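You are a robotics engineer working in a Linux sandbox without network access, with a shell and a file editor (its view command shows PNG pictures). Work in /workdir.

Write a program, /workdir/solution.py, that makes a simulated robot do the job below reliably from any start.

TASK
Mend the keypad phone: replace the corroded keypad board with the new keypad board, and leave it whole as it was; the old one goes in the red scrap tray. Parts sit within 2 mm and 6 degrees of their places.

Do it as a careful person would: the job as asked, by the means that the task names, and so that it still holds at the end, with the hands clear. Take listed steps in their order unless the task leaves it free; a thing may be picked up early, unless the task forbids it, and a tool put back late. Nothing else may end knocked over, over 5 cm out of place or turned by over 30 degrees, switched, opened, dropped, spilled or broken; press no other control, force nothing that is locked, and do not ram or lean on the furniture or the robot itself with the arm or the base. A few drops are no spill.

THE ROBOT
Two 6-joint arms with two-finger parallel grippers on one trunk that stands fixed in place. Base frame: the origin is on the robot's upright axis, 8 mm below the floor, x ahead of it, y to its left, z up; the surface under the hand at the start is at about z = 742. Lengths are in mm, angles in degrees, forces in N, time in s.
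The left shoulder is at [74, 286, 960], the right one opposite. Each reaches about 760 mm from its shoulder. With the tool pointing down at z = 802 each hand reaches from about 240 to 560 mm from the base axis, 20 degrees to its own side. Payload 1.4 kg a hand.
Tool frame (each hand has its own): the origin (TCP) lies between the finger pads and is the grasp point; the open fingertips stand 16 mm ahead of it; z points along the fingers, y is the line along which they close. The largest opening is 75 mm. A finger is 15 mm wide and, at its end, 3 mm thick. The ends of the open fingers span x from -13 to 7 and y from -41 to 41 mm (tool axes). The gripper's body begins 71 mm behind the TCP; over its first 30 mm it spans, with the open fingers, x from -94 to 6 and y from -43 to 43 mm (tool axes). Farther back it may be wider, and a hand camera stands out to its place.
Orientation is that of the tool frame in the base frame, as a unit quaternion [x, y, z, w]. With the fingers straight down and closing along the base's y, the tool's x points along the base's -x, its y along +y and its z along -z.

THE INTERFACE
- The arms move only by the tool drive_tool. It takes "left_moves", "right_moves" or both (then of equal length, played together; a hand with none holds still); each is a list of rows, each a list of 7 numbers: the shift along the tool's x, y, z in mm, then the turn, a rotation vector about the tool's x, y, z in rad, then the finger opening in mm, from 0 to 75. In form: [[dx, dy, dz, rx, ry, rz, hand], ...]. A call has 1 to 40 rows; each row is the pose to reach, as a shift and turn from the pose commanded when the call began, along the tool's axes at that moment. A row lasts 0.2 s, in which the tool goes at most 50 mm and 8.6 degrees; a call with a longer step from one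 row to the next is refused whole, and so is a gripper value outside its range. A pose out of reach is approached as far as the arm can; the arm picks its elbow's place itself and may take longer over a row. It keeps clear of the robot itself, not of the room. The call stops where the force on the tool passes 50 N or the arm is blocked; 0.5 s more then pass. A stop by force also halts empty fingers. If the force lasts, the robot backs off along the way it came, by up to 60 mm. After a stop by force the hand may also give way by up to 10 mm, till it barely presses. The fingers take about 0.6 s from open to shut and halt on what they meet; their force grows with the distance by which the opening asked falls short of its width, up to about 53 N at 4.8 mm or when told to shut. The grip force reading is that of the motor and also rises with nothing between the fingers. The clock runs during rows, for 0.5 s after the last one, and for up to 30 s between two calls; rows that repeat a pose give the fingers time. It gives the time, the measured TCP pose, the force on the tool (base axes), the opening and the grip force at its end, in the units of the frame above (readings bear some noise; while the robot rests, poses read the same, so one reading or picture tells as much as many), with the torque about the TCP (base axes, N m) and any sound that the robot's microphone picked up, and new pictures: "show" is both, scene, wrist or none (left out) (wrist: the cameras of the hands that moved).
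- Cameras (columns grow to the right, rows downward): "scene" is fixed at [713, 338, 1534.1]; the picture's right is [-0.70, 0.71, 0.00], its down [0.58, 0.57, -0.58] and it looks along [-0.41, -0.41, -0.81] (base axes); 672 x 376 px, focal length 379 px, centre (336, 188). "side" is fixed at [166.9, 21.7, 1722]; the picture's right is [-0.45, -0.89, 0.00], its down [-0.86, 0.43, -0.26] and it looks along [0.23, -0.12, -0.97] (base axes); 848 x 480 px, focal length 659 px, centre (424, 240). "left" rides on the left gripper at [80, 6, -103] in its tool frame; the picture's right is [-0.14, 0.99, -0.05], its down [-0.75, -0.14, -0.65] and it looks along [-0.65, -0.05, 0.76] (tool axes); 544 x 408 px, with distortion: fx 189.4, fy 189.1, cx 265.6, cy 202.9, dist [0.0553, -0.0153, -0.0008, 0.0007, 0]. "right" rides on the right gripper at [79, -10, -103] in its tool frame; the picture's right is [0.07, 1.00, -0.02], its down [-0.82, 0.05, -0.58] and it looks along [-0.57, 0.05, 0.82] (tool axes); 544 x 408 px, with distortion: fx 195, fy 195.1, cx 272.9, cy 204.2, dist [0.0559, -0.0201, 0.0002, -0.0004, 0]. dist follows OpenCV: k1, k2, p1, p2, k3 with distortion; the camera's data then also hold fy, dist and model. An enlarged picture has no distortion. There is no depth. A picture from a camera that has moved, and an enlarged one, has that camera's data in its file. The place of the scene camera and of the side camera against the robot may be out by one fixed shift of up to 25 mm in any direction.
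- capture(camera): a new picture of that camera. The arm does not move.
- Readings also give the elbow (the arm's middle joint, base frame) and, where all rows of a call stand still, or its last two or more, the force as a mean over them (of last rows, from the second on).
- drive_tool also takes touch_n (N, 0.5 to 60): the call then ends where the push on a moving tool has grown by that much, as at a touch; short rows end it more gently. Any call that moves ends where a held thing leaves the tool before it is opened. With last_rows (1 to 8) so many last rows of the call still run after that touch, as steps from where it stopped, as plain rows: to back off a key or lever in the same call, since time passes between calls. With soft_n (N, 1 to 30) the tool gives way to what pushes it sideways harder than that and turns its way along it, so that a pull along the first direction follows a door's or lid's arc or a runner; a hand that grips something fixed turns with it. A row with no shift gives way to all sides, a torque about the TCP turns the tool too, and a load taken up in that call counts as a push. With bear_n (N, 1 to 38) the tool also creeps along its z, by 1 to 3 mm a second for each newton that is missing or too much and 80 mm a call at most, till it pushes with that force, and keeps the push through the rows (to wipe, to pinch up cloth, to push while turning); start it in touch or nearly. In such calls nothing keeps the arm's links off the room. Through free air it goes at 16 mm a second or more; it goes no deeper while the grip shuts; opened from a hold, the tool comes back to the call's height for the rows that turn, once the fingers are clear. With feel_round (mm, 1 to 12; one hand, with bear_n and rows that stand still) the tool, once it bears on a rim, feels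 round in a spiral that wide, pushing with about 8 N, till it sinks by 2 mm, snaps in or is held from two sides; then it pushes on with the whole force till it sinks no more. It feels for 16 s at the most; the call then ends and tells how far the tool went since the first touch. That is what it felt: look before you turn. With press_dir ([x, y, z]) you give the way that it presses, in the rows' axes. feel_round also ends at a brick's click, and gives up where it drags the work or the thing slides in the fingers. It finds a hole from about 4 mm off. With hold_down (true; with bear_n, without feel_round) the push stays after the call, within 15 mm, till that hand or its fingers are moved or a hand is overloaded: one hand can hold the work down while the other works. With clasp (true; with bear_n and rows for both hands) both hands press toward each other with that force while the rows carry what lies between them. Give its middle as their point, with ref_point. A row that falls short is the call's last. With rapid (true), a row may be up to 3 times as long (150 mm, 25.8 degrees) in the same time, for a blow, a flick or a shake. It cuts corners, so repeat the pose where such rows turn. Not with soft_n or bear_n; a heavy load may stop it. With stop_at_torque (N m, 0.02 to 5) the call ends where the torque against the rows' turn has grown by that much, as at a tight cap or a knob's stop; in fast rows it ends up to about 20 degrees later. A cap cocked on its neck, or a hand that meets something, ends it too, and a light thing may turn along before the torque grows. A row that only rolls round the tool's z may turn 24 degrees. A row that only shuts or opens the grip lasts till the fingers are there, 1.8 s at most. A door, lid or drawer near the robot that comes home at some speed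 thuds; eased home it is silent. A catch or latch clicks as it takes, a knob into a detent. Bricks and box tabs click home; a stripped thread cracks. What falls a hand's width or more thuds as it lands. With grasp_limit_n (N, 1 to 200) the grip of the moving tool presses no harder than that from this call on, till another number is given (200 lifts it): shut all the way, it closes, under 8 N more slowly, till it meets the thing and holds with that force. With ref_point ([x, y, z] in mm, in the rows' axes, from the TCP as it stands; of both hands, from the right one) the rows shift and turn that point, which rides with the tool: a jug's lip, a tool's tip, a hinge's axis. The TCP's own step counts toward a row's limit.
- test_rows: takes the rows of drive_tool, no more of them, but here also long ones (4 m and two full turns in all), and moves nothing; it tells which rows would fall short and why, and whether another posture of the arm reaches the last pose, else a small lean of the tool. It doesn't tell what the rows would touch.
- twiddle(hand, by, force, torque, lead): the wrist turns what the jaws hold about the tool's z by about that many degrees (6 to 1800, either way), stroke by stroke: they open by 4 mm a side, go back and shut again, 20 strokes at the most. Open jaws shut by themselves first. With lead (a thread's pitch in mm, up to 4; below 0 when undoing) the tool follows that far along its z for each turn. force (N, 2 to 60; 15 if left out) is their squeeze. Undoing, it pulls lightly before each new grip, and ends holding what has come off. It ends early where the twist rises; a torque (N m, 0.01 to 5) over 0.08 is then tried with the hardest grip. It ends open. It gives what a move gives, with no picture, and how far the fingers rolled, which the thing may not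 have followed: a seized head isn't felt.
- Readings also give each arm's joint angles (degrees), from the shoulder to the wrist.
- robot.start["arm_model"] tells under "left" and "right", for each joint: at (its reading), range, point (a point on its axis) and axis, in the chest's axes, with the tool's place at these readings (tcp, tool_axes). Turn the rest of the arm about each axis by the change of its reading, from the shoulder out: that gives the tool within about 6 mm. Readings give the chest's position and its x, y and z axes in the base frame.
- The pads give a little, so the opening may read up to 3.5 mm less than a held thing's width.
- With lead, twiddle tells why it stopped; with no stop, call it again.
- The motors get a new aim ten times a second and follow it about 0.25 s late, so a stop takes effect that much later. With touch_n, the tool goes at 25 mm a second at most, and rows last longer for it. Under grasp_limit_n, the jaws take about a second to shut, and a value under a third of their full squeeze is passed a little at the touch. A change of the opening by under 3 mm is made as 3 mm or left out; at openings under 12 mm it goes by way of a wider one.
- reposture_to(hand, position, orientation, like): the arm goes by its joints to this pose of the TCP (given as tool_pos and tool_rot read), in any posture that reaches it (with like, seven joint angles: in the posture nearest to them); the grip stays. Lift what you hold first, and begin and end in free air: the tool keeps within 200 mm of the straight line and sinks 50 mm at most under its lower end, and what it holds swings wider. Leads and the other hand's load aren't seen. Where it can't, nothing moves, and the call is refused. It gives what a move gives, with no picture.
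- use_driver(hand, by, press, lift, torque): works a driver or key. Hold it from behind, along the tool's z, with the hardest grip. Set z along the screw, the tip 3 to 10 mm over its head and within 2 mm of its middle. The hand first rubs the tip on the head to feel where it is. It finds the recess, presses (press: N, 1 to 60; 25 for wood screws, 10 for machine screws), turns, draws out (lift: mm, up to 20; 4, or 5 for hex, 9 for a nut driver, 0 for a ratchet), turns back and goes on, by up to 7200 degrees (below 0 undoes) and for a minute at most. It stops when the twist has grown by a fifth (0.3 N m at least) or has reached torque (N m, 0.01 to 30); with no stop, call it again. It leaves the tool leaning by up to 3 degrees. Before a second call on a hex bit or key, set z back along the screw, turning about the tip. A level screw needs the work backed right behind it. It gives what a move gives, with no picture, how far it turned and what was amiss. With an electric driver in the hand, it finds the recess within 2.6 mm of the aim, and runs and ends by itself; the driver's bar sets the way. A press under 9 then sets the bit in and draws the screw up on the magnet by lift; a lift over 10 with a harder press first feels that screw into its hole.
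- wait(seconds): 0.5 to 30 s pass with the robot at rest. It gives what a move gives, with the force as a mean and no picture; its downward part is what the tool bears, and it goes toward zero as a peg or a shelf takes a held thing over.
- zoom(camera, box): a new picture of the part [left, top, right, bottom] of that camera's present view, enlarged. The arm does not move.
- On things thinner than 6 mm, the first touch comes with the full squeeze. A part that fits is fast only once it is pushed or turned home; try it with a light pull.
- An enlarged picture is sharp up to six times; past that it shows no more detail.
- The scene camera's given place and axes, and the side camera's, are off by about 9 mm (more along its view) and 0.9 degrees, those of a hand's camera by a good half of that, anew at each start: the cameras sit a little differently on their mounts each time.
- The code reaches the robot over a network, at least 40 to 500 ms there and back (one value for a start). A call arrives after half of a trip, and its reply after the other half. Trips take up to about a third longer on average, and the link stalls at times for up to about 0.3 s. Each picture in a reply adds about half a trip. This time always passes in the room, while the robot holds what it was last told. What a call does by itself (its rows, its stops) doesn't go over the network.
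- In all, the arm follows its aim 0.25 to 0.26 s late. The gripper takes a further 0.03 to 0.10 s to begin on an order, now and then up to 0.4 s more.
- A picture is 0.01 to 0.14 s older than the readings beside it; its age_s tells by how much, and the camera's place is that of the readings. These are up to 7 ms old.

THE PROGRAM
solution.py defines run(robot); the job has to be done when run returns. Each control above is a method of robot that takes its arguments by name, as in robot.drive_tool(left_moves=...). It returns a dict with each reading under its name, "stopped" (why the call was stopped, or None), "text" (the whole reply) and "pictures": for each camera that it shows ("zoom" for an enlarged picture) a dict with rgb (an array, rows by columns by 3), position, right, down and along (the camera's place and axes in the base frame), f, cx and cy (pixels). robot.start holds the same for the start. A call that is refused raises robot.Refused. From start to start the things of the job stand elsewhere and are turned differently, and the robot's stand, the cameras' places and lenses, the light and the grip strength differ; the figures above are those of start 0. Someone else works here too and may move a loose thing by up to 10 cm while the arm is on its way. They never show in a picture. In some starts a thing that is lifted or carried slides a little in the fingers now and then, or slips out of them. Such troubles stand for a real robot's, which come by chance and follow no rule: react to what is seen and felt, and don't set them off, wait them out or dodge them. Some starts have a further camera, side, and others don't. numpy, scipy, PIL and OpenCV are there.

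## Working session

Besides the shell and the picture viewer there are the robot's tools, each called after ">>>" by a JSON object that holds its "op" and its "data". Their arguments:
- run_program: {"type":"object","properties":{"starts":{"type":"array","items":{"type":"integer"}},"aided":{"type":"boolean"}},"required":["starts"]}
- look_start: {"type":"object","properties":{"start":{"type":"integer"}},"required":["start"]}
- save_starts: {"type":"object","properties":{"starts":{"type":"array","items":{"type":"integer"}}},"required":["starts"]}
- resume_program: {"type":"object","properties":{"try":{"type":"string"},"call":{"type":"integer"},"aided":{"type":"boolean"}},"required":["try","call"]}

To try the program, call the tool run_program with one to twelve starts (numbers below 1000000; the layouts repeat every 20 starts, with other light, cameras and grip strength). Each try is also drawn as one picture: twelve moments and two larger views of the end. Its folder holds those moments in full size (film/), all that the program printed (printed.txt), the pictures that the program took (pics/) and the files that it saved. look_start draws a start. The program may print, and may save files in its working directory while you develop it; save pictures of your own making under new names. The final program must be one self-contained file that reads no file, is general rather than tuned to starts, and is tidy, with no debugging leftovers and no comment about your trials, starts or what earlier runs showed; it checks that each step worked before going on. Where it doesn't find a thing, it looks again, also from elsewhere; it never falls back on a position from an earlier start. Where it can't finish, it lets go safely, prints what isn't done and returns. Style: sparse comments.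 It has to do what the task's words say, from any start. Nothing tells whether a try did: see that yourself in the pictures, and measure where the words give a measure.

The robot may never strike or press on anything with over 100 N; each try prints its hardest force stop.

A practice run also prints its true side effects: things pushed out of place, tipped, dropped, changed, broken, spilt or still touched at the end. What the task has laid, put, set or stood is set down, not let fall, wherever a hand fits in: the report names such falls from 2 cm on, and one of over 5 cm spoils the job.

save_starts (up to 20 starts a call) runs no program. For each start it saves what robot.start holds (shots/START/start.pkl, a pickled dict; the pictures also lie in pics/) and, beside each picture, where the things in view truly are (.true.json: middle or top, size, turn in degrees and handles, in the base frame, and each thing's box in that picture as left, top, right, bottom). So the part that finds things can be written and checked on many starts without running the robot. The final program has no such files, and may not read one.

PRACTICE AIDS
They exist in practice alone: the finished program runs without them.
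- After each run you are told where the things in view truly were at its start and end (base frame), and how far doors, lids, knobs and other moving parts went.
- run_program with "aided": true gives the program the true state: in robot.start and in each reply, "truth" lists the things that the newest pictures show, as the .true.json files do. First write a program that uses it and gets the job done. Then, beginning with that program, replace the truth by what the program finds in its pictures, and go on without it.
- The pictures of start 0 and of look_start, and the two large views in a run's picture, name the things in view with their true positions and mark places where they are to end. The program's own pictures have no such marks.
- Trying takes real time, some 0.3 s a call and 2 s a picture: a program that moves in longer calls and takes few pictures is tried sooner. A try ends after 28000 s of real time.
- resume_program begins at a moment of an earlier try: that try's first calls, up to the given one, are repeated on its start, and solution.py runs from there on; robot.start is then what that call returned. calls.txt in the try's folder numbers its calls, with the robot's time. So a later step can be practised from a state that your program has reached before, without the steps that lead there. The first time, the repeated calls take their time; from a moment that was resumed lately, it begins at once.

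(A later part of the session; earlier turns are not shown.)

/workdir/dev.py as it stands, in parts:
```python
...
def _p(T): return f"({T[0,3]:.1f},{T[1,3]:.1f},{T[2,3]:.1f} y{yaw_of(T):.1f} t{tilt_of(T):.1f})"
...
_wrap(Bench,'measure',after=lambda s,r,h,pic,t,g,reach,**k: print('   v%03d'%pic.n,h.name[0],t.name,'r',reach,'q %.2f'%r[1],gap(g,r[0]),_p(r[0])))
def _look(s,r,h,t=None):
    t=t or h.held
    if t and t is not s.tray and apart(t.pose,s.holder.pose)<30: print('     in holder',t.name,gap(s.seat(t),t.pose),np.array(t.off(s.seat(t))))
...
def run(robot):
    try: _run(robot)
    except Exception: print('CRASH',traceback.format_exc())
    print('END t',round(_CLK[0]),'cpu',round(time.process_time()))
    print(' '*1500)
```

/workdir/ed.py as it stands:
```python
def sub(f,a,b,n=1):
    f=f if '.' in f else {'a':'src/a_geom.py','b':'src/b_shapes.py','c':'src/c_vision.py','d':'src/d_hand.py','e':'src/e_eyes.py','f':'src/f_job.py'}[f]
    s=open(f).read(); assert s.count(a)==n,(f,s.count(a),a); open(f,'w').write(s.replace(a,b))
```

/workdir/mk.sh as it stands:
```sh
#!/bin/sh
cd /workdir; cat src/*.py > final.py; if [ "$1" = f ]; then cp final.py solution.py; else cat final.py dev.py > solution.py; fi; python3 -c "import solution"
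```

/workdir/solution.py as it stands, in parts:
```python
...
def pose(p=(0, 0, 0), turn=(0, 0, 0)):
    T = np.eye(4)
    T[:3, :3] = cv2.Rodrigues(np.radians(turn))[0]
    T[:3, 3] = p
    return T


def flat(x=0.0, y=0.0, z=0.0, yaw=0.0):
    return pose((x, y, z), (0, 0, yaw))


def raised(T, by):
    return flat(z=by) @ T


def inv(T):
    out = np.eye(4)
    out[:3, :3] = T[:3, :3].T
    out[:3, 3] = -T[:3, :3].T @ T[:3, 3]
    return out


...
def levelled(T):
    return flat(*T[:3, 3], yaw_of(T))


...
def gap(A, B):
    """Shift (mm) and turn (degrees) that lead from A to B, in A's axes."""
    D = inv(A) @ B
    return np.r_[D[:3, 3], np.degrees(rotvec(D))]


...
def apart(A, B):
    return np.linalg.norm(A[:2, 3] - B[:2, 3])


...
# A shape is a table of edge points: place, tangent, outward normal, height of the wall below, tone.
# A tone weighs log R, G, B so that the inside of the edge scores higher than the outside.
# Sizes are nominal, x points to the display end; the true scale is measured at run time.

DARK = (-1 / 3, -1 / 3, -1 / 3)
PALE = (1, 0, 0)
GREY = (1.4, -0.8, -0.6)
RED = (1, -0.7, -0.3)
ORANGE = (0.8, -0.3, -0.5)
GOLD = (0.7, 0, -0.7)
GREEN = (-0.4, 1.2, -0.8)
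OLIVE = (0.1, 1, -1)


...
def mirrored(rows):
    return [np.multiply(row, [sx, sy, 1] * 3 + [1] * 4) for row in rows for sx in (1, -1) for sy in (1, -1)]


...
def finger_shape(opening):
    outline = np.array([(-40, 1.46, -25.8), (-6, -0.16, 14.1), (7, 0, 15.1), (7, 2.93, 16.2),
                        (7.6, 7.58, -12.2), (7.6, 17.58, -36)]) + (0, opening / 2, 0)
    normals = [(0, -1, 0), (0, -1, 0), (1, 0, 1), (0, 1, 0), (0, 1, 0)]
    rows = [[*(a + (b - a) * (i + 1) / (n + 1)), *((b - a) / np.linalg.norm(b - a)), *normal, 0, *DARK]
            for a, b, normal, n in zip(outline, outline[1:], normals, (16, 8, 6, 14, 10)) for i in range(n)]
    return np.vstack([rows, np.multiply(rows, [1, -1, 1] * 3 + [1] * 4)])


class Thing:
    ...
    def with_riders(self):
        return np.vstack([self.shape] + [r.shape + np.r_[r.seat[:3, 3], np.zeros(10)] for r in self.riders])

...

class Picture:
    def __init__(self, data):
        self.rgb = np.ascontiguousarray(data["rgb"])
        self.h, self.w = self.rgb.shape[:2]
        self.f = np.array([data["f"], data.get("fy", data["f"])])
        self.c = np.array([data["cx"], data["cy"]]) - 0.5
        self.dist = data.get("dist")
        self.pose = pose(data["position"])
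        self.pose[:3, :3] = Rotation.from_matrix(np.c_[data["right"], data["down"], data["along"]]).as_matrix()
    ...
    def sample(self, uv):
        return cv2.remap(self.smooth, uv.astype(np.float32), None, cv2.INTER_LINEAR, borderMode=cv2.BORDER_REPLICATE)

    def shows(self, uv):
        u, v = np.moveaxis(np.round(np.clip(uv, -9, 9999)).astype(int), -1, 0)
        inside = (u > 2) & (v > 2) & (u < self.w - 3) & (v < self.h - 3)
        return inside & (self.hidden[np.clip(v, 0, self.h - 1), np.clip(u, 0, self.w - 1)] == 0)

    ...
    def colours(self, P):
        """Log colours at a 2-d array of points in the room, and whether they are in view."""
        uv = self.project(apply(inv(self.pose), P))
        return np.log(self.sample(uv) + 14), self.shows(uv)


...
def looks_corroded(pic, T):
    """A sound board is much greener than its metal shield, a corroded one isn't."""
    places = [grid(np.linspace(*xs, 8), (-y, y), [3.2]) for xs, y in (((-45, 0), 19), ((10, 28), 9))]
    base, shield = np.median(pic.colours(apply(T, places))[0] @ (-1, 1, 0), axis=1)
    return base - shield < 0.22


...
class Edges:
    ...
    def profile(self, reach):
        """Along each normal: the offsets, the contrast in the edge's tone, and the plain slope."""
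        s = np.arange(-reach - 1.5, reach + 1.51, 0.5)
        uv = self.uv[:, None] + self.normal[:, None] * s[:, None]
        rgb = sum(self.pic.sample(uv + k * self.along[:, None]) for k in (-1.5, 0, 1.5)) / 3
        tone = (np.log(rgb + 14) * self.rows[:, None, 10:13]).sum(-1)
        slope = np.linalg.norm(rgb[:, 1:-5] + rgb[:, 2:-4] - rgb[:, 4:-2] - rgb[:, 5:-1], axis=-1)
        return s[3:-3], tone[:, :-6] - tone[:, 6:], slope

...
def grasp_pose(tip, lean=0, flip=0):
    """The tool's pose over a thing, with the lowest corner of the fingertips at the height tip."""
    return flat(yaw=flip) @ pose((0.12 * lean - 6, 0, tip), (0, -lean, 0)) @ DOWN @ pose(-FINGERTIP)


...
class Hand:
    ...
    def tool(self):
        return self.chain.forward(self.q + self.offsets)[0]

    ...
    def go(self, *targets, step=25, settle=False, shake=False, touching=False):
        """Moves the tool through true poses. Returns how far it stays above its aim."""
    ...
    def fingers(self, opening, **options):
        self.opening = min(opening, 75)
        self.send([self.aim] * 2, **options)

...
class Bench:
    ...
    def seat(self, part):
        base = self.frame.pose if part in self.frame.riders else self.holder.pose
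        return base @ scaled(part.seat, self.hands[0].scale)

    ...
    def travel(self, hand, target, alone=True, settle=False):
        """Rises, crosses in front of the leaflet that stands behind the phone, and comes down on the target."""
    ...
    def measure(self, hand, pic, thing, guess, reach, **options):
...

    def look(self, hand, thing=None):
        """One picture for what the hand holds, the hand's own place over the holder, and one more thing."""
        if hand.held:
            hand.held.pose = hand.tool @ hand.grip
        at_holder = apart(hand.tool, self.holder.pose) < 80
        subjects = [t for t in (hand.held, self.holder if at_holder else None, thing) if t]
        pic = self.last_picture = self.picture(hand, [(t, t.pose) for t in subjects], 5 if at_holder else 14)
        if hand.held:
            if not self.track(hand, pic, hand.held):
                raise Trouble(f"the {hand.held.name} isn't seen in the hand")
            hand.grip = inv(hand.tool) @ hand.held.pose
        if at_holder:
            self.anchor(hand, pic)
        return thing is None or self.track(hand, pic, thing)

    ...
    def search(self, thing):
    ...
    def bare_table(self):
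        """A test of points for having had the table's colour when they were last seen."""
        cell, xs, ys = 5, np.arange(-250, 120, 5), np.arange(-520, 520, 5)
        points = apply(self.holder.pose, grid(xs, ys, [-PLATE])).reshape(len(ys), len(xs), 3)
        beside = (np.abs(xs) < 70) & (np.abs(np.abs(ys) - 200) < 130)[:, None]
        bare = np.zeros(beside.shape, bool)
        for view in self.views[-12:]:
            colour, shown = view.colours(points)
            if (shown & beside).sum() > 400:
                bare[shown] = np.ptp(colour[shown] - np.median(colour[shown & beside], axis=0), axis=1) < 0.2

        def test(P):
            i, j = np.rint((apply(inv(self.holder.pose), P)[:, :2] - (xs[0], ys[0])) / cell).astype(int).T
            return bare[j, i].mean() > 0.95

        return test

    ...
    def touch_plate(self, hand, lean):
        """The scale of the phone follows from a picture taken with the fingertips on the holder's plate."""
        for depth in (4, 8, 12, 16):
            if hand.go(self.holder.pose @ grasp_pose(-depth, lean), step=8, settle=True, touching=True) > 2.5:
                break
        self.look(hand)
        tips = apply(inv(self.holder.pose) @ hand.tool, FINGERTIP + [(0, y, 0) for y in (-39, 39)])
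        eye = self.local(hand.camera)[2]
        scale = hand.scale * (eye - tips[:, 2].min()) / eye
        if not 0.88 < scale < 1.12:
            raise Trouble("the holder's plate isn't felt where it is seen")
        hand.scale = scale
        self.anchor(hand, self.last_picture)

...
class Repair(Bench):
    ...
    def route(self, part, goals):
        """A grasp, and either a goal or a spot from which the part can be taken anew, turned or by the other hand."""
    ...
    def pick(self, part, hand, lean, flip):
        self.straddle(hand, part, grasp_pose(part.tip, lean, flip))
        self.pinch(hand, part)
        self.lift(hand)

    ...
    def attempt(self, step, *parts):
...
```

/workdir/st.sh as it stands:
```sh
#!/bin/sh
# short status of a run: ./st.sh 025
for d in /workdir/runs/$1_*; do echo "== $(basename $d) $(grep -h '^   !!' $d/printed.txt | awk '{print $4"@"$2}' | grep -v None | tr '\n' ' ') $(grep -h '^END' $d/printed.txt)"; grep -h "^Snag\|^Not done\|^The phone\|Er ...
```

View /workdir/view/a.png

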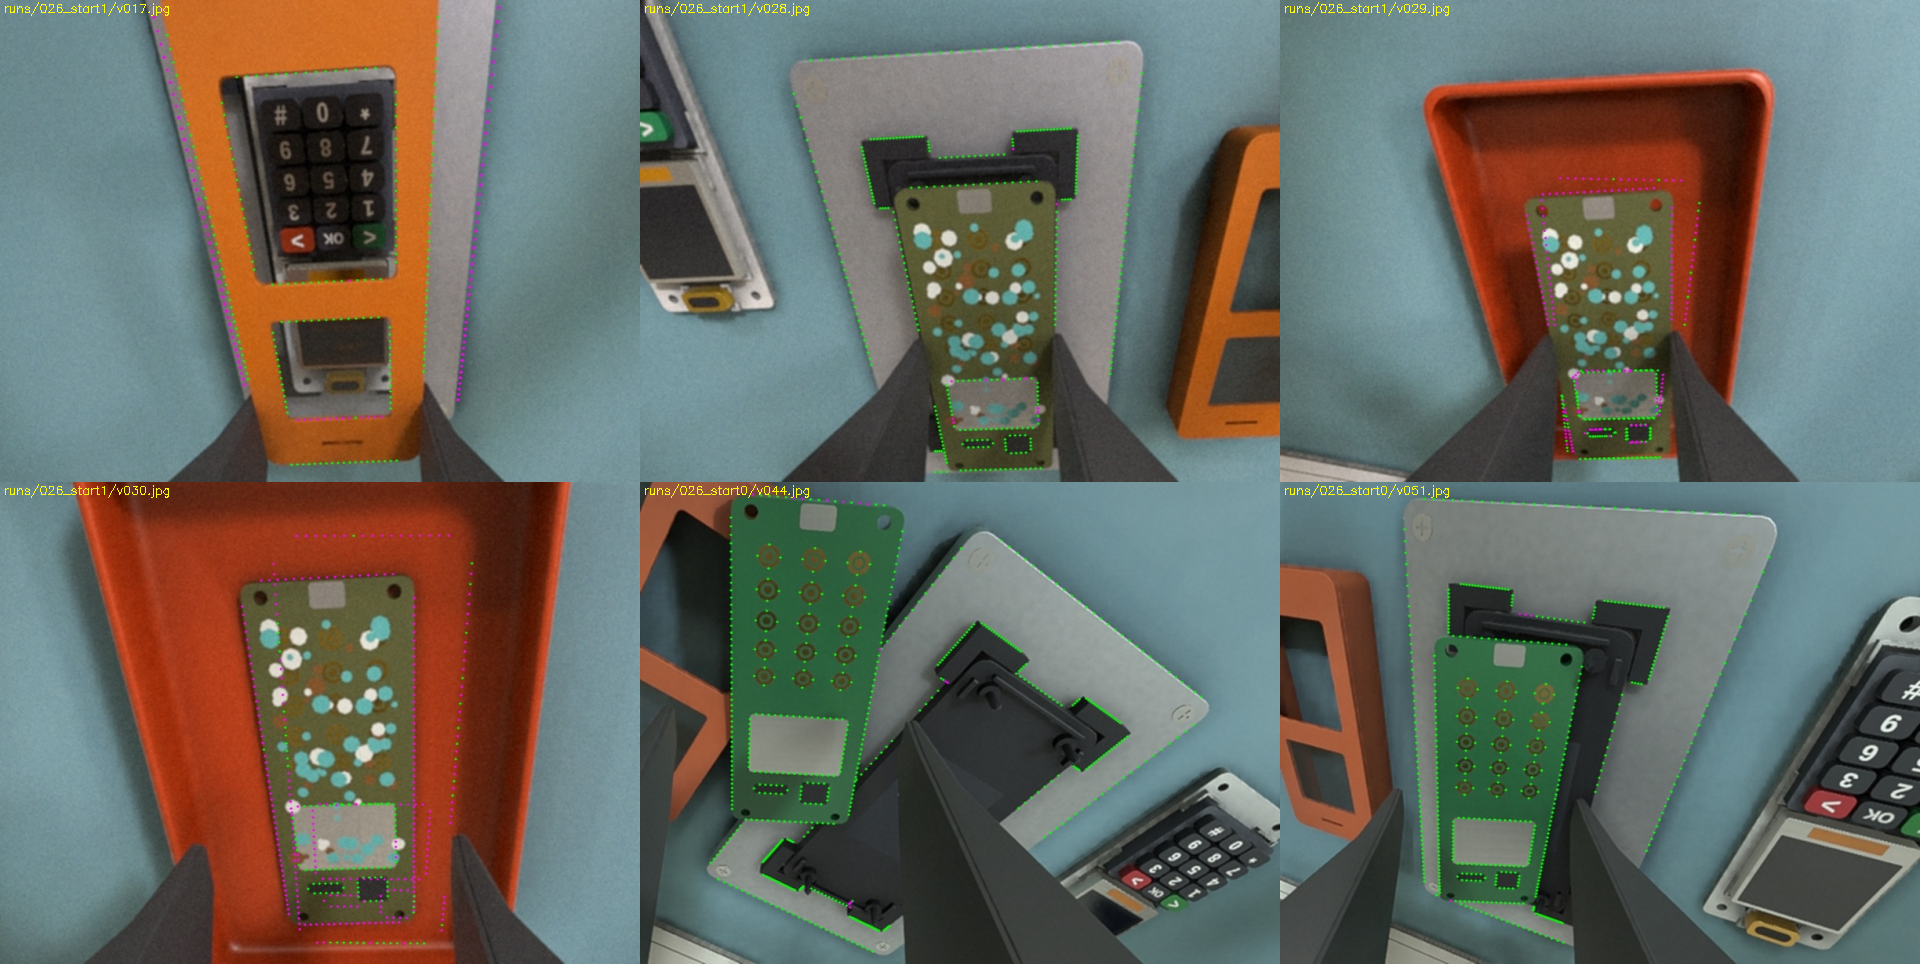

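```bash
cd /workdir && python3 - <<'E'
from ed import sub
sub('b','''# A tone weighs log R, G, B so that the inside of the edge scores higher than the outside.''','''# A tone weighs log R, G, B and strong redness so that the inside of the edge scores higher than the outside.''')
sub('b','''DARK = (-1 / 3, -1 / 3, -1 / 3)
PALE = (1, 0, 0)
GREY = (1.4, -0.8, -0.6)
RED = (1, -0.7, -0.3)
ORANGE = (0.8, -0.3, -0.5)
GOLD = (0.7, 0, -0.7)
GREEN = (-0.4, 1.2, -0.8)
OLIVE = (0.1, 1, -1)
''','''DARK = (-1 / 3, -1 / 3, -1 / 3, 0)
PALE = (1, 0, 0, -1)
GREY = (1.4, -0.8, -0.6, -3)
RED = (1, -0.7, -0.3, 0)
ORANGE = (0.8, -0.3, -0.5, 0)
GOLD = (0.7, 0, -0.7, 0)
GREEN = (-0.4, 1.2, -0.8, 0)
OLIVE = (0.3, 0.85, -1, -1.5)
''')
sub('b','[sx, sy, 1] * 3 + [1] * 4','[sx, sy, 1] * 3 + [1] * 5')
sub('b','[1, -1, 1] * 3 + [1] * 4','[1, -1, 1] * 3 + [1] * 5')
sub('b','np.zeros(10)','np.zeros(11)')
sub('c','''class Picture:''','''def shades(rgb):
    log = np.log(rgb + 14)
    return np.concatenate([log, np.maximum(log[..., :1] - log[..., 1:2] - 0.25, 0)], -1)


class Picture:''')
sub('c','"""Log colours at a 2-d','"""The shades at a 2-d')
sub('c','return np.log(self.sample(uv) + 14), self.shows(uv)','return shades(self.sample(uv)), self.shows(uv)')
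sub('c','(np.log(rgb + 14) * self.rows[:, None, 10:13])','(shades(rgb) * self.rows[:, None, 10:])')
sub('c','@ (-1, 1, 0), axis=1)','@ (-1, 1, 0, 0), axis=1)')
sub('e','''            colour, shown = view.colours(points)
''','''            colour, shown = view.colours(points)
            colour = colour[..., :3]
''')
sub('e','''    def look(self, hand, thing=None):''','''    def look(self, hand, thing=None, anchoring=True):''')
sub('e','at_holder = apart(hand.tool, self.holder.pose) < 80','at_holder = anchoring and apart(hand.tool, self.holder.pose) < 80')
sub('f','''            self.look(hand)
            if part.pose[2, 3] > self.carry_height''','''            self.look(hand, anchoring=False)
            if part.pose[2, 3] > self.carry_height''')
sub('dev.py',"print(' '*1500)","print('='*1100)")
E
cat > drop.py <<'E'

# ---- practice only: let the frame go in mid-carry and see what its parts do
_rng=np.random.default_rng()
def _riders(s,h):
    pic=s.last_picture
    for r in s.frame.riders:
        T,q=s.measure(h,pic,r,s.seat(r),4); print('   RIDER',r.name,'q %.2f'%q,gap(s.seat(r),T))
def _mend(s):
    s.attempt(s.survey); s.attempt(s.take_off,s.cover)
    for k in range(5):
        if s.frame.lost: s.search(s.frame)
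        g,_,_=s.route(s.frame,[s.seat(s.frame)]); h=g[0]
        s.attempt(lambda: s.pick(s.frame,*g))
        y=_rng.choice([0,8,20,35,50,70,100])*h.side
        s.travel(h,s.holder.pose@flat(0,y,27)@inv(h.grip))
        print('DROP at',y); s.frame.pose=h.tool@h.grip; h.held=None
        h.fingers(h.width+6); h.fingers(75); h.go(raised(h.tool,25),settle=True)
        s.frame.pose=raised(s.frame.pose,-15); s.look(h,s.frame)
        if s.frame.lost: s.search(s.frame); s.travel(h,levelled(s.frame.pose)@grasp_pose(45),settle=True); s.look(h,s.frame)
        print('   FRAME v%03d'%s.last_picture.n,_p(inv(s.holder.pose)@s.frame.pose)); _riders(s,h)
Repair.mend=_mend
E
./mk.sh; cat drop.py >> solution.py
```

```text
(no output)
```

>>> {"op": "run_program", "data": {"starts": [2,3,7,8], "aided": true}}

```text
start 2: the program ran to its end; ended at 138 s after 66 calls; force stops 0; side effects: kp cover is still touched; picture: runs/027_start2/film.png
truly, at the start (base frame, mm): new keypad board middle [523.0, -307.0, 746.0], turned 98.0 degrees; grey rubber keypad middle [323.0, -42.0, 764.0], turned -91.0 degrees; small phone display middle [367.0, -43.0, 763.0], turned -91.0 degrees; black back shell middle [345.0, -42.0, 753.0], turned -91.0 degrees; orange front cover middle [345.0, -42.0, 759.0], turned -91.0 degrees; scrap top [461.0, 188.0, 740.0], turned -106.0 degrees; red scrap tray middle [461.0, 188.0, 749.0], turned -106.0 degrees; leaflet middle [647.0, -30.0, 871.0], turned -93.0 degrees; narrow board rest middle [519.0, -308.0, 740.0], turned -109.0 degrees
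truly, at the end (base frame, mm): new keypad board middle [523.0, -307.0, 746.0], turned 98.0 degrees; white mid frame middle [345.0, -42.0, 759.0], turned -91.0 degrees; grey rubber keypad middle [323.0, -42.0, 764.0], turned -91.0 degrees; small phone display middle [367.0, -43.0, 762.0], turned -91.0 degrees; gold earpiece middle [394.0, -44.0, 762.0], turned -91.0 degrees; black back shell middle [346.0, -42.0, 753.0], turned -91.0 degrees; orange front cover middle [344.0, -45.0, 789.0], turned -91.0 degrees; scrap top [461.0, 188.0, 740.0], turned -106.0 degrees; red scrap tray middle [461.0, 188.0, 749.0], turned -106.0 degrees; leaflet middle [647.0, -30.0, 871.0], turned -93.0 degrees; narrow board rest middle [519.0, -308.0, 740.0], turned -109.0 degrees
 [ 0.1 -0.1  0.1] short -0.2 F [ 0.5 -0.3 -0.3] se e79
   v017 r front cover r 4 q 0.73 [-0.1 -0.1  0.1 -0.4 -0.  -0.1] (342.0,-46.6,779.1 y-1.0 t1.3)
CRASH Traceback (most recent call last):
  File "solution.py", line 1269, in run
    try: _run(robot)
         ~~~~^^^^^^^
  File "solution.py", line 1216, in run
    Repair(robot).mend()
    ~~~~~~~~~~~~~~~~~~^^
  File "solution.py", line 1281, in _mend
    s.attempt(s.survey); s.attempt(s.take_off,s.cover)
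                         ~~~~~~~~~^^^^^^^^^^^^^^^^^^^^
  File "solution.py", line 1187, in attempt
    return step(*parts)
  File "solution.py", line 1242, in g
    r=f(self,*a,**k)
  File "solution.py", line 1155, in take_off
    self.move(part, self.is_aside, lambda: [part.pose], self.put_aside)
    ~~~~~~~~~^^^^^^^^^^^^^^^^^^^^^^^^^^^^^^^^^^^^^^^^^^^^^^^^^^^^^^^^^^
  File "solution.py", line 1148, in move
    self.put_aside(self.pull_cover())
                   ~~~~~~~~~~~~~~~^^
  File "solution.py", line 1242, in g
    r=f(self,*a,**k)
  File "solution.py", line 1101, in pull_cover
    self.lift(hand)
    ~~~~~~~~~^^^^^^
  File "solution.py", line 957, in lift
    self.look(hand, anchoring=False)
    ~~~~~~~~~^^^^^^^^^^^^^^^^^^^^^^^
  File "solution.py", line 1243, in g
    if after: after(self,r,*a,**k)
              ~~~~~^^^^^^^^^^^^^^^
TypeError: _look() got an unexpected keyword argument 'anchoring'

END t 138 cpu 3
============================================================================================================================================================================================================================================================================================================================================================================================================================================================================================================================================================================================================================================================================================================================================================================================================================================================================================================================================================================================================================================================================================================================================

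start 3: the program ran to its end; ended at 172 s after 67 calls; force stops 0; side effects: kp cover is still touched; picture: runs/027_start3/film.png
truly, at the start (base frame, mm): new keypad board middle [573.0, -173.0, 741.0], turned 90.0 degrees; grey rubber keypad middle [386.0, 85.0, 760.0], turned -85.0 degrees; small phone display middle [432.0, 89.0, 759.0], turned -85.0 degrees; black back shell middle [410.0, 87.0, 748.0], turned -85.0 degrees; orange front cover middle [410.0, 87.0, 755.0], turned -85.0 degrees; scrap top [501.0, 401.0, 736.0], turned -107.0 degrees; red scrap tray middle [501.0, 401.0, 744.0], turned -107.0 degrees; narrow board rest middle [569.0, -178.0, 736.0], turned -90.0 degrees; leaflet middle [680.0, 105.0, 865.0], turned -76.0 degrees
truly, at the end (base frame, mm): new keypad board middle [573.0, -173.0, 741.0], turned 90.0 degrees; white mid frame middle [409.0, 87.0, 755.0], turned -85.0 degrees; grey rubber keypad middle [387.0, 86.0, 760.0], turned -85.0 degrees; small phone display middle [431.0, 89.0, 759.0], turned -85.0 degrees; gold earpiece middle [459.0, 92.0, 759.0], turned -85.0 degrees; black back shell middle [410.0, 87.0, 748.0], turned -85.0 degrees; orange front cover middle [407.0, 88.0, 782.0], turned -85.0 degrees; corroded keypad board middle [410.0, 87.0, 750.0], turned -85.0 degrees; scrap top [501.0, 401.0, 736.0], turned -107.0 degrees; leaflet middle [680.0, 105.0, 865.0], turned -76.0 degrees; narrow board rest middle [569.0, -178.0, 736.0], turned -90.0 degrees; red scrap tray middle [501.0, 401.0, 744.0], turned -107.0 degrees; privacy film pack middle [219.0, -612.0, 640.0], turned 5.0 degrees; screen glass pack middle [217.0, -643.0, 640.0], turned 4.0 degrees; earpiece pack middle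 [212.0, -675.0, 629.0], turned 5.0 degrees; privacy film pack middle [234.0, -701.0, 635.0], turned 4.0 degrees
4] [-0.2  0.1  0.1] short -3.4 F [ 1.  -0.4 -0.2] se e70
   v017 l front cover r 4 q 0.73 [ 0.1 -0.1 -0.1 -0.6  0.  -0. ] (400.0,95.4,766.8 y5.9 t0.8)
CRASH Traceback (most recent call last):
  File "solution.py", line 1269, in run
    try: _run(robot)
         ~~~~^^^^^^^
  File "solution.py", line 1216, in run
    Repair(robot).mend()
    ~~~~~~~~~~~~~~~~~~^^
  File "solution.py", line 1281, in _mend
    s.attempt(s.survey); s.attempt(s.take_off,s.cover)
                         ~~~~~~~~~^^^^^^^^^^^^^^^^^^^^
  File "solution.py", line 1187, in attempt
    return step(*parts)
  File "solution.py", line 1242, in g
    r=f(self,*a,**k)
  File "solution.py", line 1155, in take_off
    self.move(part, self.is_aside, lambda: [part.pose], self.put_aside)
    ~~~~~~~~~^^^^^^^^^^^^^^^^^^^^^^^^^^^^^^^^^^^^^^^^^^^^^^^^^^^^^^^^^^
  File "solution.py", line 1148, in move
    self.put_aside(self.pull_cover())
                   ~~~~~~~~~~~~~~~^^
  File "solution.py", line 1242, in g
    r=f(self,*a,**k)
  File "solution.py", line 1101, in pull_cover
    self.lift(hand)
    ~~~~~~~~~^^^^^^
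  File "solution.py", line 957, in lift
    self.look(hand, anchoring=False)
    ~~~~~~~~~^^^^^^^^^^^^^^^^^^^^^^^
  File "solution.py", line 1243, in g
    if after: after(self,r,*a,**k)
              ~~~~~^^^^^^^^^^^^^^^
TypeError: _look() got an unexpected keyword argument 'anchoring'

END t 171 cpu 3
============================================================================================================================================================================================================================================================================================================================================================================================================================================================================================================================================================================================================================================================================================================================================================================================================================================================================================================================================================================================================================================================================================================================================

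start 7: the program ran to its end; ended at 160 s after 65 calls; force stops 0; side effects: kp cover is still touched; picture: runs/027_start7/film.png
truly, at the start (base frame, mm): new keypad board middle [313.0, -505.0, 743.0], turned 113.0 degrees; grey rubber keypad middle [326.0, -189.0, 762.0], turned -102.0 degrees; small phone display middle [371.0, -199.0, 760.0], turned -102.0 degrees; black back shell middle [349.0, -194.0, 750.0], turned -102.0 degrees; orange front cover middle [349.0, -194.0, 756.0], turned -102.0 degrees; scrap top [511.0, 106.0, 737.0], turned -111.0 degrees; narrow board rest middle [315.0, -502.0, 737.0], turned -52.0 degrees; red scrap tray middle [511.0, 106.0, 745.0], turned -111.0 degrees; leaflet middle [598.0, -229.0, 866.0], turned -105.0 degrees
truly, at the end (base frame, mm): new keypad board middle [313.0, -505.0, 743.0], turned 113.0 degrees; white mid frame middle [349.0, -194.0, 756.0], turned -102.0 degrees; grey rubber keypad middle [326.0, -189.0, 762.0], turned -103.0 degrees; small phone display middle [371.0, -199.0, 760.0], turned -103.0 degrees; gold earpiece middle [399.0, -205.0, 760.0], turned -103.0 degrees; black back shell middle [349.0, -194.0, 750.0], turned -102.0 degrees; orange front cover middle [349.0, -194.0, 786.0], turned -102.0 degrees; scrap top [511.0, 106.0, 737.0], turned -111.0 degrees; leaflet middle [598.0, -229.0, 866.0], turned -105.0 degrees; coiled cable middle [443.0, 557.0, 904.0]; narrow board rest middle [315.0, -502.0, 737.0], turned -52.0 degrees; red scrap tray middle [511.0, 106.0, 745.0], turned -111.0 degrees; bottom right small parts cabinet drawer middle [679.0, 486.0, 927.0], slid to 0.0 (shut 0.0, open 125.0); third right small parts cabinet drawer middle [679.0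, 486.0, 1000.0], slid to 0.0 (shut 0.0, open 125.0); top drawer middle [573.0, 658.0, 777.0], slid to 0.0 (shut 0.0, open 475.0)
truly, parts that move: bottom right small parts cabinet drawer slides from 0 (shut) to 125 (open) mm: 0 at the start, 0 to 0 on the way, 0 at the end; top drawer slides from 0 (shut) to 475 (open) mm: 0 at the start, 0 to 0 on the way, 0 at the end; third right small parts cabinet drawer slides from 0 (shut) to 125 (open) mm: 0 at the start, 0 to 0 on the way, 0 at the end
0.  -0.2 -0.2] short -0.8 F [-0.1 -0.9 -0.8] se e102
   v017 r front cover r 4 q 0.80 [-0.  -0.   0.  -0.1 -0.   0. ] (346.3,-194.5,774.1 y-11.3 t0.7)
CRASH Traceback (most recent call last):
  File "solution.py", line 1269, in run
    try: _run(robot)
         ~~~~^^^^^^^
  File "solution.py", line 1216, in run
    Repair(robot).mend()
    ~~~~~~~~~~~~~~~~~~^^
  File "solution.py", line 1281, in _mend
    s.attempt(s.survey); s.attempt(s.take_off,s.cover)
                         ~~~~~~~~~^^^^^^^^^^^^^^^^^^^^
  File "solution.py", line 1187, in attempt
    return step(*parts)
  File "solution.py", line 1242, in g
    r=f(self,*a,**k)
  File "solution.py", line 1155, in take_off
    self.move(part, self.is_aside, lambda: [part.pose], self.put_aside)
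    ~~~~~~~~~^^^^^^^^^^^^^^^^^^^^^^^^^^^^^^^^^^^^^^^^^^^^^^^^^^^^^^^^^^
  File "solution.py", line 1148, in move
    self.put_aside(self.pull_cover())
                   ~~~~~~~~~~~~~~~^^
  File "solution.py", line 1242, in g
    r=f(self,*a,**k)
  File "solution.py", line 1101, in pull_cover
    self.lift(hand)
    ~~~~~~~~~^^^^^^
  File "solution.py", line 957, in lift
    self.look(hand, anchoring=False)
    ~~~~~~~~~^^^^^^^^^^^^^^^^^^^^^^^
  File "solution.py", line 1243, in g
    if after: after(self,r,*a,**k)
              ~~~~~^^^^^^^^^^^^^^^
TypeError: _look() got an unexpected keyword argument 'anchoring'

END t 159 cpu 3
============================================================================================================================================================================================================================================================================================================================================================================================================================================================================================================================================================================================================================================================================================================================================================================================================================================================================================================================================================================================================================================================================================================================================

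start 8: the program ran to its end; ended at 158 s after 66 calls; force stops 0; side effects: kp cover is still touched; picture: runs/027_start8/film.png
truly, at the start (base frame, mm): new keypad board middle [443.0, -297.0, 743.0], turned 96.0 degrees; grey rubber keypad middle [353.0, -17.0, 761.0], turned -93.0 degrees; small phone display middle [398.0, -19.0, 759.0], turned -93.0 degrees; black back shell middle [376.0, -18.0, 749.0], turned -93.0 degrees; orange front cover middle [376.0, -18.0, 756.0], turned -93.0 degrees; scrap top [447.0, 312.0, 737.0], turned -143.0 degrees; narrow board rest middle [441.0, -300.0, 737.0], turned -113.0 degrees; leaflet middle [621.0, -8.0, 859.0], turned -91.0 degrees; red scrap tray middle [447.0, 312.0, 745.0], turned -143.0 degrees
truly, at the end (base frame, mm): new keypad board middle [443.0, -297.0, 743.0], turned 96.0 degrees; white mid frame middle [375.0, -18.0, 757.0], turned -93.0 degrees; grey rubber keypad middle [352.0, -17.0, 762.0], turned -93.0 degrees; small phone display middle [397.0, -19.0, 761.0], turned -93.0 degrees; gold earpiece middle [425.0, -20.0, 760.0], turned -92.0 degrees; black back shell middle [376.0, -18.0, 750.0], turned -93.0 degrees; orange front cover middle [377.0, -16.0, 786.0], turned -93.0 degrees; scrap top [447.0, 312.0, 737.0], turned -143.0 degrees; leaflet middle [621.0, -8.0, 859.0], turned -91.0 degrees; red scrap tray middle [447.0, 312.0, 745.0], turned -143.0 degrees; narrow board rest middle [441.0, -300.0, 737.0], turned -113.0 degrees; coiled cable middle [342.0, 748.0, 904.0]
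2] [-0.1 -0.2 -0. ] short 0.2 F [ 0.5  1.1 -0.4] se e57
   v017 r front cover r 4 q 0.95 [-0.   0.  -0.1  0.1 -0.  -0. ] (376.4,-6.4,775.3 y-1.0 t0.2)
CRASH Traceback (most recent call last):
  File "solution.py", line 1269, in run
    try: _run(robot)
         ~~~~^^^^^^^
  File "solution.py", line 1216, in run
    Repair(robot).mend()
    ~~~~~~~~~~~~~~~~~~^^
  File "solution.py", line 1281, in _mend
    s.attempt(s.survey); s.attempt(s.take_off,s.cover)
                         ~~~~~~~~~^^^^^^^^^^^^^^^^^^^^
  File "solution.py", line 1187, in attempt
    return step(*parts)
  File "solution.py", line 1242, in g
    r=f(self,*a,**k)
  File "solution.py", line 1155, in take_off
    self.move(part, self.is_aside, lambda: [part.pose], self.put_aside)
    ~~~~~~~~~^^^^^^^^^^^^^^^^^^^^^^^^^^^^^^^^^^^^^^^^^^^^^^^^^^^^^^^^^^
  File "solution.py", line 1148, in move
    self.put_aside(self.pull_cover())
                   ~~~~~~~~~~~~~~~^^
  File "solution.py", line 1242, in g
    r=f(self,*a,**k)
  File "solution.py", line 1101, in pull_cover
    self.lift(hand)
    ~~~~~~~~~^^^^^^
  File "solution.py", line 957, in lift
    self.look(hand, anchoring=False)
    ~~~~~~~~~^^^^^^^^^^^^^^^^^^^^^^^
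  File "solution.py", line 1243, in g
    if after: after(self,r,*a,**k)
              ~~~~~^^^^^^^^^^^^^^^
TypeError: _look() got an unexpected keyword argument 'anchoring'

END t 158 cpu 3
============================================================================================================================================================================================================================================================================================================================================================================================================================================================================================================================================================================================================================================================================================================================================================================================================================================================================================================================================================================================================================================================================================================================================
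```

```bash
cd /workdir && sed -i 's/def _look(s,r,h,t=None):/def _look(s,r,h,t=None,**k):/; s/print(.CRASH.,traceback.format_exc())/print("CRASH",traceback.format_exc().replace("Traceback","Tb"))/' dev.py && ./mk.sh && cat drop.py >> solution.py; ./st.sh 027 | grep ==
```

```text
== 027_start2 pop,@103 snap@108  END t 138 cpu 3
== 027_start3 pop@142  END t 171 cpu 3
== 027_start7 pop@125  END t 159 cpu 3
== 027_start8 pop@126 pop@130  END t 158 cpu 3
```

>>> {"op": "run_program", "data": {"starts": [2,3,7,8], "aided": true}}

```text
start 2: the program ran to its end; ended at 254 s after 123 calls; force stops 0; side effects: the hand isn't clear of kp display; picture: runs/028_start2/film.png
truly, at the start (base frame, mm): new keypad board middle [523.0, -307.0, 746.0], turned 98.0 degrees; grey rubber keypad middle [323.0, -42.0, 764.0], turned -91.0 degrees; small phone display middle [367.0, -43.0, 763.0], turned -91.0 degrees; black back shell middle [345.0, -42.0, 753.0], turned -91.0 degrees; orange front cover middle [345.0, -42.0, 759.0], turned -91.0 degrees; scrap top [461.0, 188.0, 740.0], turned -106.0 degrees; red scrap tray middle [461.0, 188.0, 749.0], turned -106.0 degrees; leaflet middle [647.0, -30.0, 871.0], turned -93.0 degrees; narrow board rest middle [519.0, -308.0, 740.0], turned -109.0 degrees
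truly, at the end (base frame, mm): new keypad board middle [523.0, -307.0, 746.0], turned 98.0 degrees; white mid frame middle [343.0, -101.0, 745.0], turned -91.0 degrees; grey rubber keypad middle [321.0, -97.0, 752.0], turned -91.0 degrees; small phone display middle [364.0, -102.0, 748.0], turned -91.0 degrees; gold earpiece middle [391.0, -114.0, 747.0], turned -100.0 degrees; black back shell middle [345.0, -42.0, 753.0], turned -91.0 degrees; orange front cover middle [340.0, -147.0, 746.0], turned -91.0 degrees; corroded keypad board middle [345.0, -42.0, 754.0], turned -91.0 degrees; scrap top [461.0, 188.0, 740.0], turned -106.0 degrees; red scrap tray middle [461.0, 188.0, 749.0], turned -106.0 degrees; leaflet middle [647.0, -30.0, 871.0], turned -93.0 degrees; narrow board rest middle [519.0, -308.0, 740.0], turned -109.0 degrees
-0.1 -0.1] short -0.0 F [ 0.4  0.6 -0.6] se e91
   v032 r phone holder r 4 q 0.87 [-0.3  1.1  0.1  0.1 -0.1  0.2] (341.4,-43.0,742.4 y-0.2 t0.2)
   v032 r mid frame r 4 q 0.47 [ 1.6 -0.6  7.   0.7 -1.9  0.4] (342.2,-43.8,744.6 y179.2 t1.9)
   v032 r mid frame r 14 q 0.49 [ 1.7 -0.5  8.   4.2 -1.4  0.4] (342.1,-43.8,745.6 y179.2 t5.3)
     in holder mid frame [  2.4  -0.4 -16.7  -2.5   1.8 179.2] [122.7  18.7]
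Snag: the mid frame isn't where it was.
> empty_hands t 252
CRASH Tb (most recent call last):
  File "solution.py", line 1269, in run
    try: _run(robot)
         ~~~~^^^^^^^
  File "solution.py", line 1216, in run
    Repair(robot).mend()
    ~~~~~~~~~~~~~~~~~~^^
  File "solution.py", line 1285, in _mend
    s.attempt(lambda: s.pick(s.frame,*g))
    ~~~~~~~~~^^^^^^^^^^^^^^^^^^^^^^^^^^^^
  File "solution.py", line 1187, in attempt
    return step(*parts)
  File "solution.py", line 1285, in <lambda>
    s.attempt(lambda: s.pick(s.frame,*g))
                      ~~~~~~^^^^^^^^^^^^
  File "solution.py", line 1242, in g
    r=f(self,*a,**k)
  File "solution.py", line 944, in pick
    self.straddle(hand, part, grasp_pose(part.tip, lean, flip))
    ~~~~~~~~~~~~~^^^^^^^^^^^^^^^^^^^^^^^^^^^^^^^^^^^^^^^^^^^^^^
  File "solution.py", line 925, in straddle
    raise Trouble(f"the {part.name} isn't where it was")
<run_path>.Trouble: the mid frame isn't where it was

END t 254 cpu 6
============================================================================================================================================================================================================================================================================================================================================================================================================================================================================================================================================================================================================================================================================================================================================================================================================================================================================================================================================================================================================================================================================================================================================

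start 3: the program ran to its end; ended at 301 s after 122 calls; force stops 0; side effects: the hand isn't clear of kp frame; picture: runs/028_start3/film.png
truly, at the start (base frame, mm): new keypad board middle [573.0, -173.0, 741.0], turned 90.0 degrees; grey rubber keypad middle [386.0, 85.0, 760.0], turned -85.0 degrees; small phone display middle [432.0, 89.0, 759.0], turned -85.0 degrees; black back shell middle [410.0, 87.0, 748.0], turned -85.0 degrees; orange front cover middle [410.0, 87.0, 755.0], turned -85.0 degrees; scrap top [501.0, 401.0, 736.0], turned -107.0 degrees; red scrap tray middle [501.0, 401.0, 744.0], turned -107.0 degrees; narrow board rest middle [569.0, -178.0, 736.0], turned -90.0 degrees; leaflet middle [680.0, 105.0, 865.0], turned -76.0 degrees
truly, at the end (base frame, mm): new keypad board middle [573.0, -173.0, 741.0], turned 90.0 degrees; white mid frame middle [402.0, 145.0, 740.0], turned -85.0 degrees; grey rubber keypad middle [380.0, 138.0, 748.0], turned -83.0 degrees; small phone display middle [425.0, 148.0, 744.0], turned -85.0 degrees; gold earpiece middle [452.0, 151.0, 744.0], turned -85.0 degrees; black back shell middle [410.0, 87.0, 748.0], turned -85.0 degrees; orange front cover middle [398.0, 192.0, 741.0], turned -85.0 degrees; corroded keypad board middle [409.0, 87.0, 750.0], turned -85.0 degrees; scrap top [501.0, 401.0, 736.0], turned -107.0 degrees; leaflet middle [680.0, 105.0, 865.0], turned -76.0 degrees; narrow board rest middle [569.0, -178.0, 736.0], turned -90.0 degrees; red scrap tray middle [501.0, 401.0, 744.0], turned -107.0 degrees; privacy film pack middle [219.0, -612.0, 640.0], turned 5.0 degrees; screen glass pack middle [217.0, -643.0, 640.0], turned 4.0 degrees; earpiece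 pack middle [212.0, -675.0, 629.0], turned 5.0 degrees; privacy film pack middle [234.0, -701.0, 635.0], turned 4.0 degrees
3 -0.2  0. ] short 1.0 F [ 1.4 -1.8 -0.1] se e90
   v032 l phone holder r 4 q 0.85 [ 0.4  0.6 -0.1 -0.2  0.1  0.1] (399.7,91.6,734.7 y6.0 t0.2)
   v032 l mid frame r 4 q 0.58 [ 3.9  0.2  5.6  0.3 -1.6 -0. ] (400.1,90.6,738.0 y-174.1 t1.2)
   v032 l mid frame r 14 q 0.53 [ 1.4  0.2  5.6  0.5 -1.4 -0. ] (402.6,90.8,738.1 y-174.1 t1.0)
     in holder mid frame [  4.8  -0.1 -14.6  -2.5  -2.3 179.9] [124.9  16.7]
Snag: the mid frame isn't where it was.
> empty_hands t 297
CRASH Tb (most recent call last):
  File "solution.py", line 1269, in run
    try: _run(robot)
         ~~~~^^^^^^^
  File "solution.py", line 1216, in run
    Repair(robot).mend()
    ~~~~~~~~~~~~~~~~~~^^
  File "solution.py", line 1285, in _mend
    s.attempt(lambda: s.pick(s.frame,*g))
    ~~~~~~~~~^^^^^^^^^^^^^^^^^^^^^^^^^^^^
  File "solution.py", line 1187, in attempt
    return step(*parts)
  File "solution.py", line 1285, in <lambda>
    s.attempt(lambda: s.pick(s.frame,*g))
                      ~~~~~~^^^^^^^^^^^^
  File "solution.py", line 1242, in g
    r=f(self,*a,**k)
  File "solution.py", line 944, in pick
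    self.straddle(hand, part, grasp_pose(part.tip, lean, flip))
    ~~~~~~~~~~~~~^^^^^^^^^^^^^^^^^^^^^^^^^^^^^^^^^^^^^^^^^^^^^^
  File "solution.py", line 925, in straddle
    raise Trouble(f"the {part.name} isn't where it was")
<run_path>.Trouble: the mid frame isn't where it was

END t 301 cpu 12
============================================================================================================================================================================================================================================================================================================================================================================================================================================================================================================================================================================================================================================================================================================================================================================================================================================================================================================================================================================================================================================================================================================================================

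start 7: the program ran to its end; ended at 446 s after 192 calls; force stops 0; side effects: none; picture: runs/028_start7/film.png
truly, at the start (base frame, mm): new keypad board middle [313.0, -505.0, 743.0], turned 113.0 degrees; grey rubber keypad middle [326.0, -189.0, 762.0], turned -102.0 degrees; small phone display middle [371.0, -199.0, 760.0], turned -102.0 degrees; black back shell middle [349.0, -194.0, 750.0], turned -102.0 degrees; orange front cover middle [349.0, -194.0, 756.0], turned -102.0 degrees; scrap top [511.0, 106.0, 737.0], turned -111.0 degrees; narrow board rest middle [315.0, -502.0, 737.0], turned -52.0 degrees; red scrap tray middle [511.0, 106.0, 745.0], turned -111.0 degrees; leaflet middle [598.0, -229.0, 866.0], turned -105.0 degrees
truly, at the end (base frame, mm): new keypad board middle [313.0, -505.0, 743.0], turned 113.0 degrees; white mid frame middle [340.0, -235.0, 748.0], turned -102.0 degrees; grey rubber keypad middle [302.0, -266.0, 747.0], turned 78.0 degrees; small phone display middle [371.0, -281.0, 736.0], turned -103.0 degrees; gold earpiece middle [416.0, -279.0, 736.0], turned -80.0 degrees; black back shell middle [349.0, -194.0, 750.0], turned -102.0 degrees; orange front cover middle [327.0, -316.0, 742.0], turned -103.0 degrees; corroded keypad board middle [349.0, -194.0, 751.0], turned -102.0 degrees; scrap top [511.0, 106.0, 737.0], turned -111.0 degrees; coiled cable middle [443.0, 557.0, 904.0]; leaflet middle [598.0, -229.0, 866.0], turned -105.0 degrees; narrow board rest middle [315.0, -502.0, 737.0], turned -52.0 degrees; red scrap tray middle [511.0, 106.0, 745.0], turned -111.0 degrees; bottom right small parts cabinet drawer middle [679.0, 486.0, 927.0], slid to 0.0 (shut 0.0, open 125.0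); top drawer middle [573.0, 658.0, 777.0], slid to 0.0 (shut 0.0, open 475.0); third right small parts cabinet drawer middle [679.0, 486.0, 1000.0], slid to 0.0 (shut 0.0, open 125.0)
truly, parts that move: bottom right small parts cabinet drawer slides from 0 (shut) to 125 (open) mm: 0 at the start, 0 to 0 on the way, 0 at the end; top drawer slides from 0 (shut) to 475 (open) mm: 0 at the start, 0 to 0 on the way, 0 at the end; third right small parts cabinet drawer slides from 0 (shut) to 125 (open) mm: 0 at the start, 0 to 0 on the way, 0 at the end; second right small parts cabinet drawer slides from 0 (shut) to 125 (open) mm: 0 at the start, 0 to 0 on the way, 0 at the end
.  -0.3 -1. ] (349.5,-190.8,737.0 y168.9 t1.1)
    go r (256.0,-297.4,916.5 y-11.1 t0.0) err [ 3.7  1.1 -0.3] [-0.1 -0.1 -0.2] short -0.3 F [ 2.  -0.3  0.8]  e123
> spot right mid frame t 434
   v052 r mid frame r 14 q 0.54 [ 1.3 -3.1  0.1  1.4  1.1 -1. ] (350.8,-186.9,736.6 y-10.4 t1.7)
   v052 r mid frame r 14 q 0.64 [ -6.9  -5.5 -15.7  -1.6  -0.9  -1.1] (357.7,-179.3,720.7 y169.4 t1.8)
    go r (356.7,-179.1,781.7 y169.4 t0.0) err [-14.1 -15.7  15.1] [ 0.1  0.1 25.6] short 15.0 F [ 0.4 -0.1 -0.1] se e130
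   v053 r phone holder r 4 q 0.67 [ 3.3  0.7  0.4  0.  -0.2 -0. ] (350.2,-192.9,738.9 y-11.1 t0.2)
   v053 r mid frame r 4 q 0.31 [ 3.9  5.1 -5.9  3.8 -3.8  1.1] (352.9,-183.4,714.7 y170.5 t5.1)
   v053 r mid frame r 14 q 0.55 [13.6  5.5 -3.   7.6 -0.7  0. ] (343.3,-182.2,717.8 y169.5 t6.2)
     in holder mid frame [   8.    15.5  -30.1   -1.4    2.5 -179.4] [134.   31.5]
   FRAME v053 (8.0,15.5,-17.7 y-179.4 t1.8)
   v053 r keypad r 4 q 0.34 [-4.7  5.1  3.7 -2.1 -0.2  1.8] (384.2,-189.6,727.3 y171.2 t3.9)
   RIDER keypad q 0.34 [-4.7  5.1  3.7 -2.1 -0.2  1.8]
   v053 r display r 4 q 0.42 [-2.3  1.8  5.2  0.4  0.3 -0.6] (337.6,-177.6,729.7 y168.8 t1.3)
   RIDER display q 0.42 [-2.3  1.8  5.2  0.4  0.3 -0.6]
   v053 r earpiece r 4 q 0.31 [ 1.6  1.9  0.9 -0.5  0.8  1.2] (306.4,-171.8,725.8 y170.6 t2.1)
   RIDER earpiece q 0.31 [ 1.6  1.9  0.9 -0.5  0.8  1.2]
END t 446 cpu 10
============================================================================================================================================================================================================================================================================================================================================================================================================================================================================================================================================================================================================================================================================================================================================================================================================================================================================================================================================================================================================================================================================================================================================

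start 8: the program ran to its end; ended at 344 s after 150 calls; force stops 0; side effects: the hand isn't clear of kp frame; picture: runs/028_start8/film.png
truly, at the start (base frame, mm): new keypad board middle [443.0, -297.0, 743.0], turned 96.0 degrees; grey rubber keypad middle [353.0, -17.0, 761.0], turned -93.0 degrees; small phone display middle [398.0, -19.0, 759.0], turned -93.0 degrees; black back shell middle [376.0, -18.0, 749.0], turned -93.0 degrees; orange front cover middle [376.0, -18.0, 756.0], turned -93.0 degrees; scrap top [447.0, 312.0, 737.0], turned -143.0 degrees; narrow board rest middle [441.0, -300.0, 737.0], turned -113.0 degrees; leaflet middle [621.0, -8.0, 859.0], turned -91.0 degrees; red scrap tray middle [447.0, 312.0, 745.0], turned -143.0 degrees
truly, at the end (base frame, mm): new keypad board middle [443.0, -297.0, 743.0], turned 96.0 degrees; white mid frame middle [366.0, -75.0, 741.0], turned -93.0 degrees; grey rubber keypad middle [342.0, -76.0, 746.0], turned -93.0 degrees; small phone display middle [388.0, -78.0, 745.0], turned -93.0 degrees; gold earpiece middle [415.0, -79.0, 745.0], turned -93.0 degrees; black back shell middle [376.0, -18.0, 749.0], turned -93.0 degrees; orange front cover middle [368.0, -123.0, 742.0], turned -93.0 degrees; corroded keypad board middle [376.0, -17.0, 751.0], turned -93.0 degrees; scrap top [447.0, 312.0, 737.0], turned -143.0 degrees; leaflet middle [621.0, -8.0, 859.0], turned -91.0 degrees; red scrap tray middle [447.0, 312.0, 745.0], turned -143.0 degrees; narrow board rest middle [441.0, -300.0, 737.0], turned -113.0 degrees; coiled cable middle [342.0, 748.0, 904.0]
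] [-0.3 -0.   0.1] short 0.7 F [ 0.6  1.8 -1.1] se e71
   v041 r phone holder r 4 q 0.85 [ 0.4 -0.2  0.3  0.1 -0.1 -0. ] (376.1,-8.2,738.0 y-1.0 t0.2)
   v041 r mid frame r 4 q 0.49 [-4.3  0.   5.2  1.   1.7 -0. ] (376.4,-7.3,740.0 y-1.2 t0.7)
   v041 r mid frame r 14 q 0.52 [-1.4 -0.   5.6 -0.1  0.6 -0. ] (379.3,-7.3,740.4 y-1.2 t0.9)
     in holder mid frame [  5.1   0.7 -15.1  -0.4  -1.3  -0.3] [ 5.3 16.6]
Snag: the mid frame isn't where it was.
> empty_hands t 341
CRASH Tb (most recent call last):
  File "solution.py", line 1269, in run
    try: _run(robot)
         ~~~~^^^^^^^
  File "solution.py", line 1216, in run
    Repair(robot).mend()
    ~~~~~~~~~~~~~~~~~~^^
  File "solution.py", line 1285, in _mend
    s.attempt(lambda: s.pick(s.frame,*g))
    ~~~~~~~~~^^^^^^^^^^^^^^^^^^^^^^^^^^^^
  File "solution.py", line 1187, in attempt
    return step(*parts)
  File "solution.py", line 1285, in <lambda>
    s.attempt(lambda: s.pick(s.frame,*g))
                      ~~~~~~^^^^^^^^^^^^
  File "solution.py", line 1242, in g
    r=f(self,*a,**k)
  File "solution.py", line 944, in pick
    self.straddle(hand, part, grasp_pose(part.tip, lean, flip))
    ~~~~~~~~~~~~~^^^^^^^^^^^^^^^^^^^^^^^^^^^^^^^^^^^^^^^^^^^^^^
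  File "solution.py", line 925, in straddle
    raise Trouble(f"the {part.name} isn't where it was")
<run_path>.Trouble: the mid frame isn't where it was

END t 344 cpu 7
============================================================================================================================================================================================================================================================================================================================================================================================================================================================================================================================================================================================================================================================================================================================================================================================================================================================================================================================================================================================================================================================================================================================================
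```

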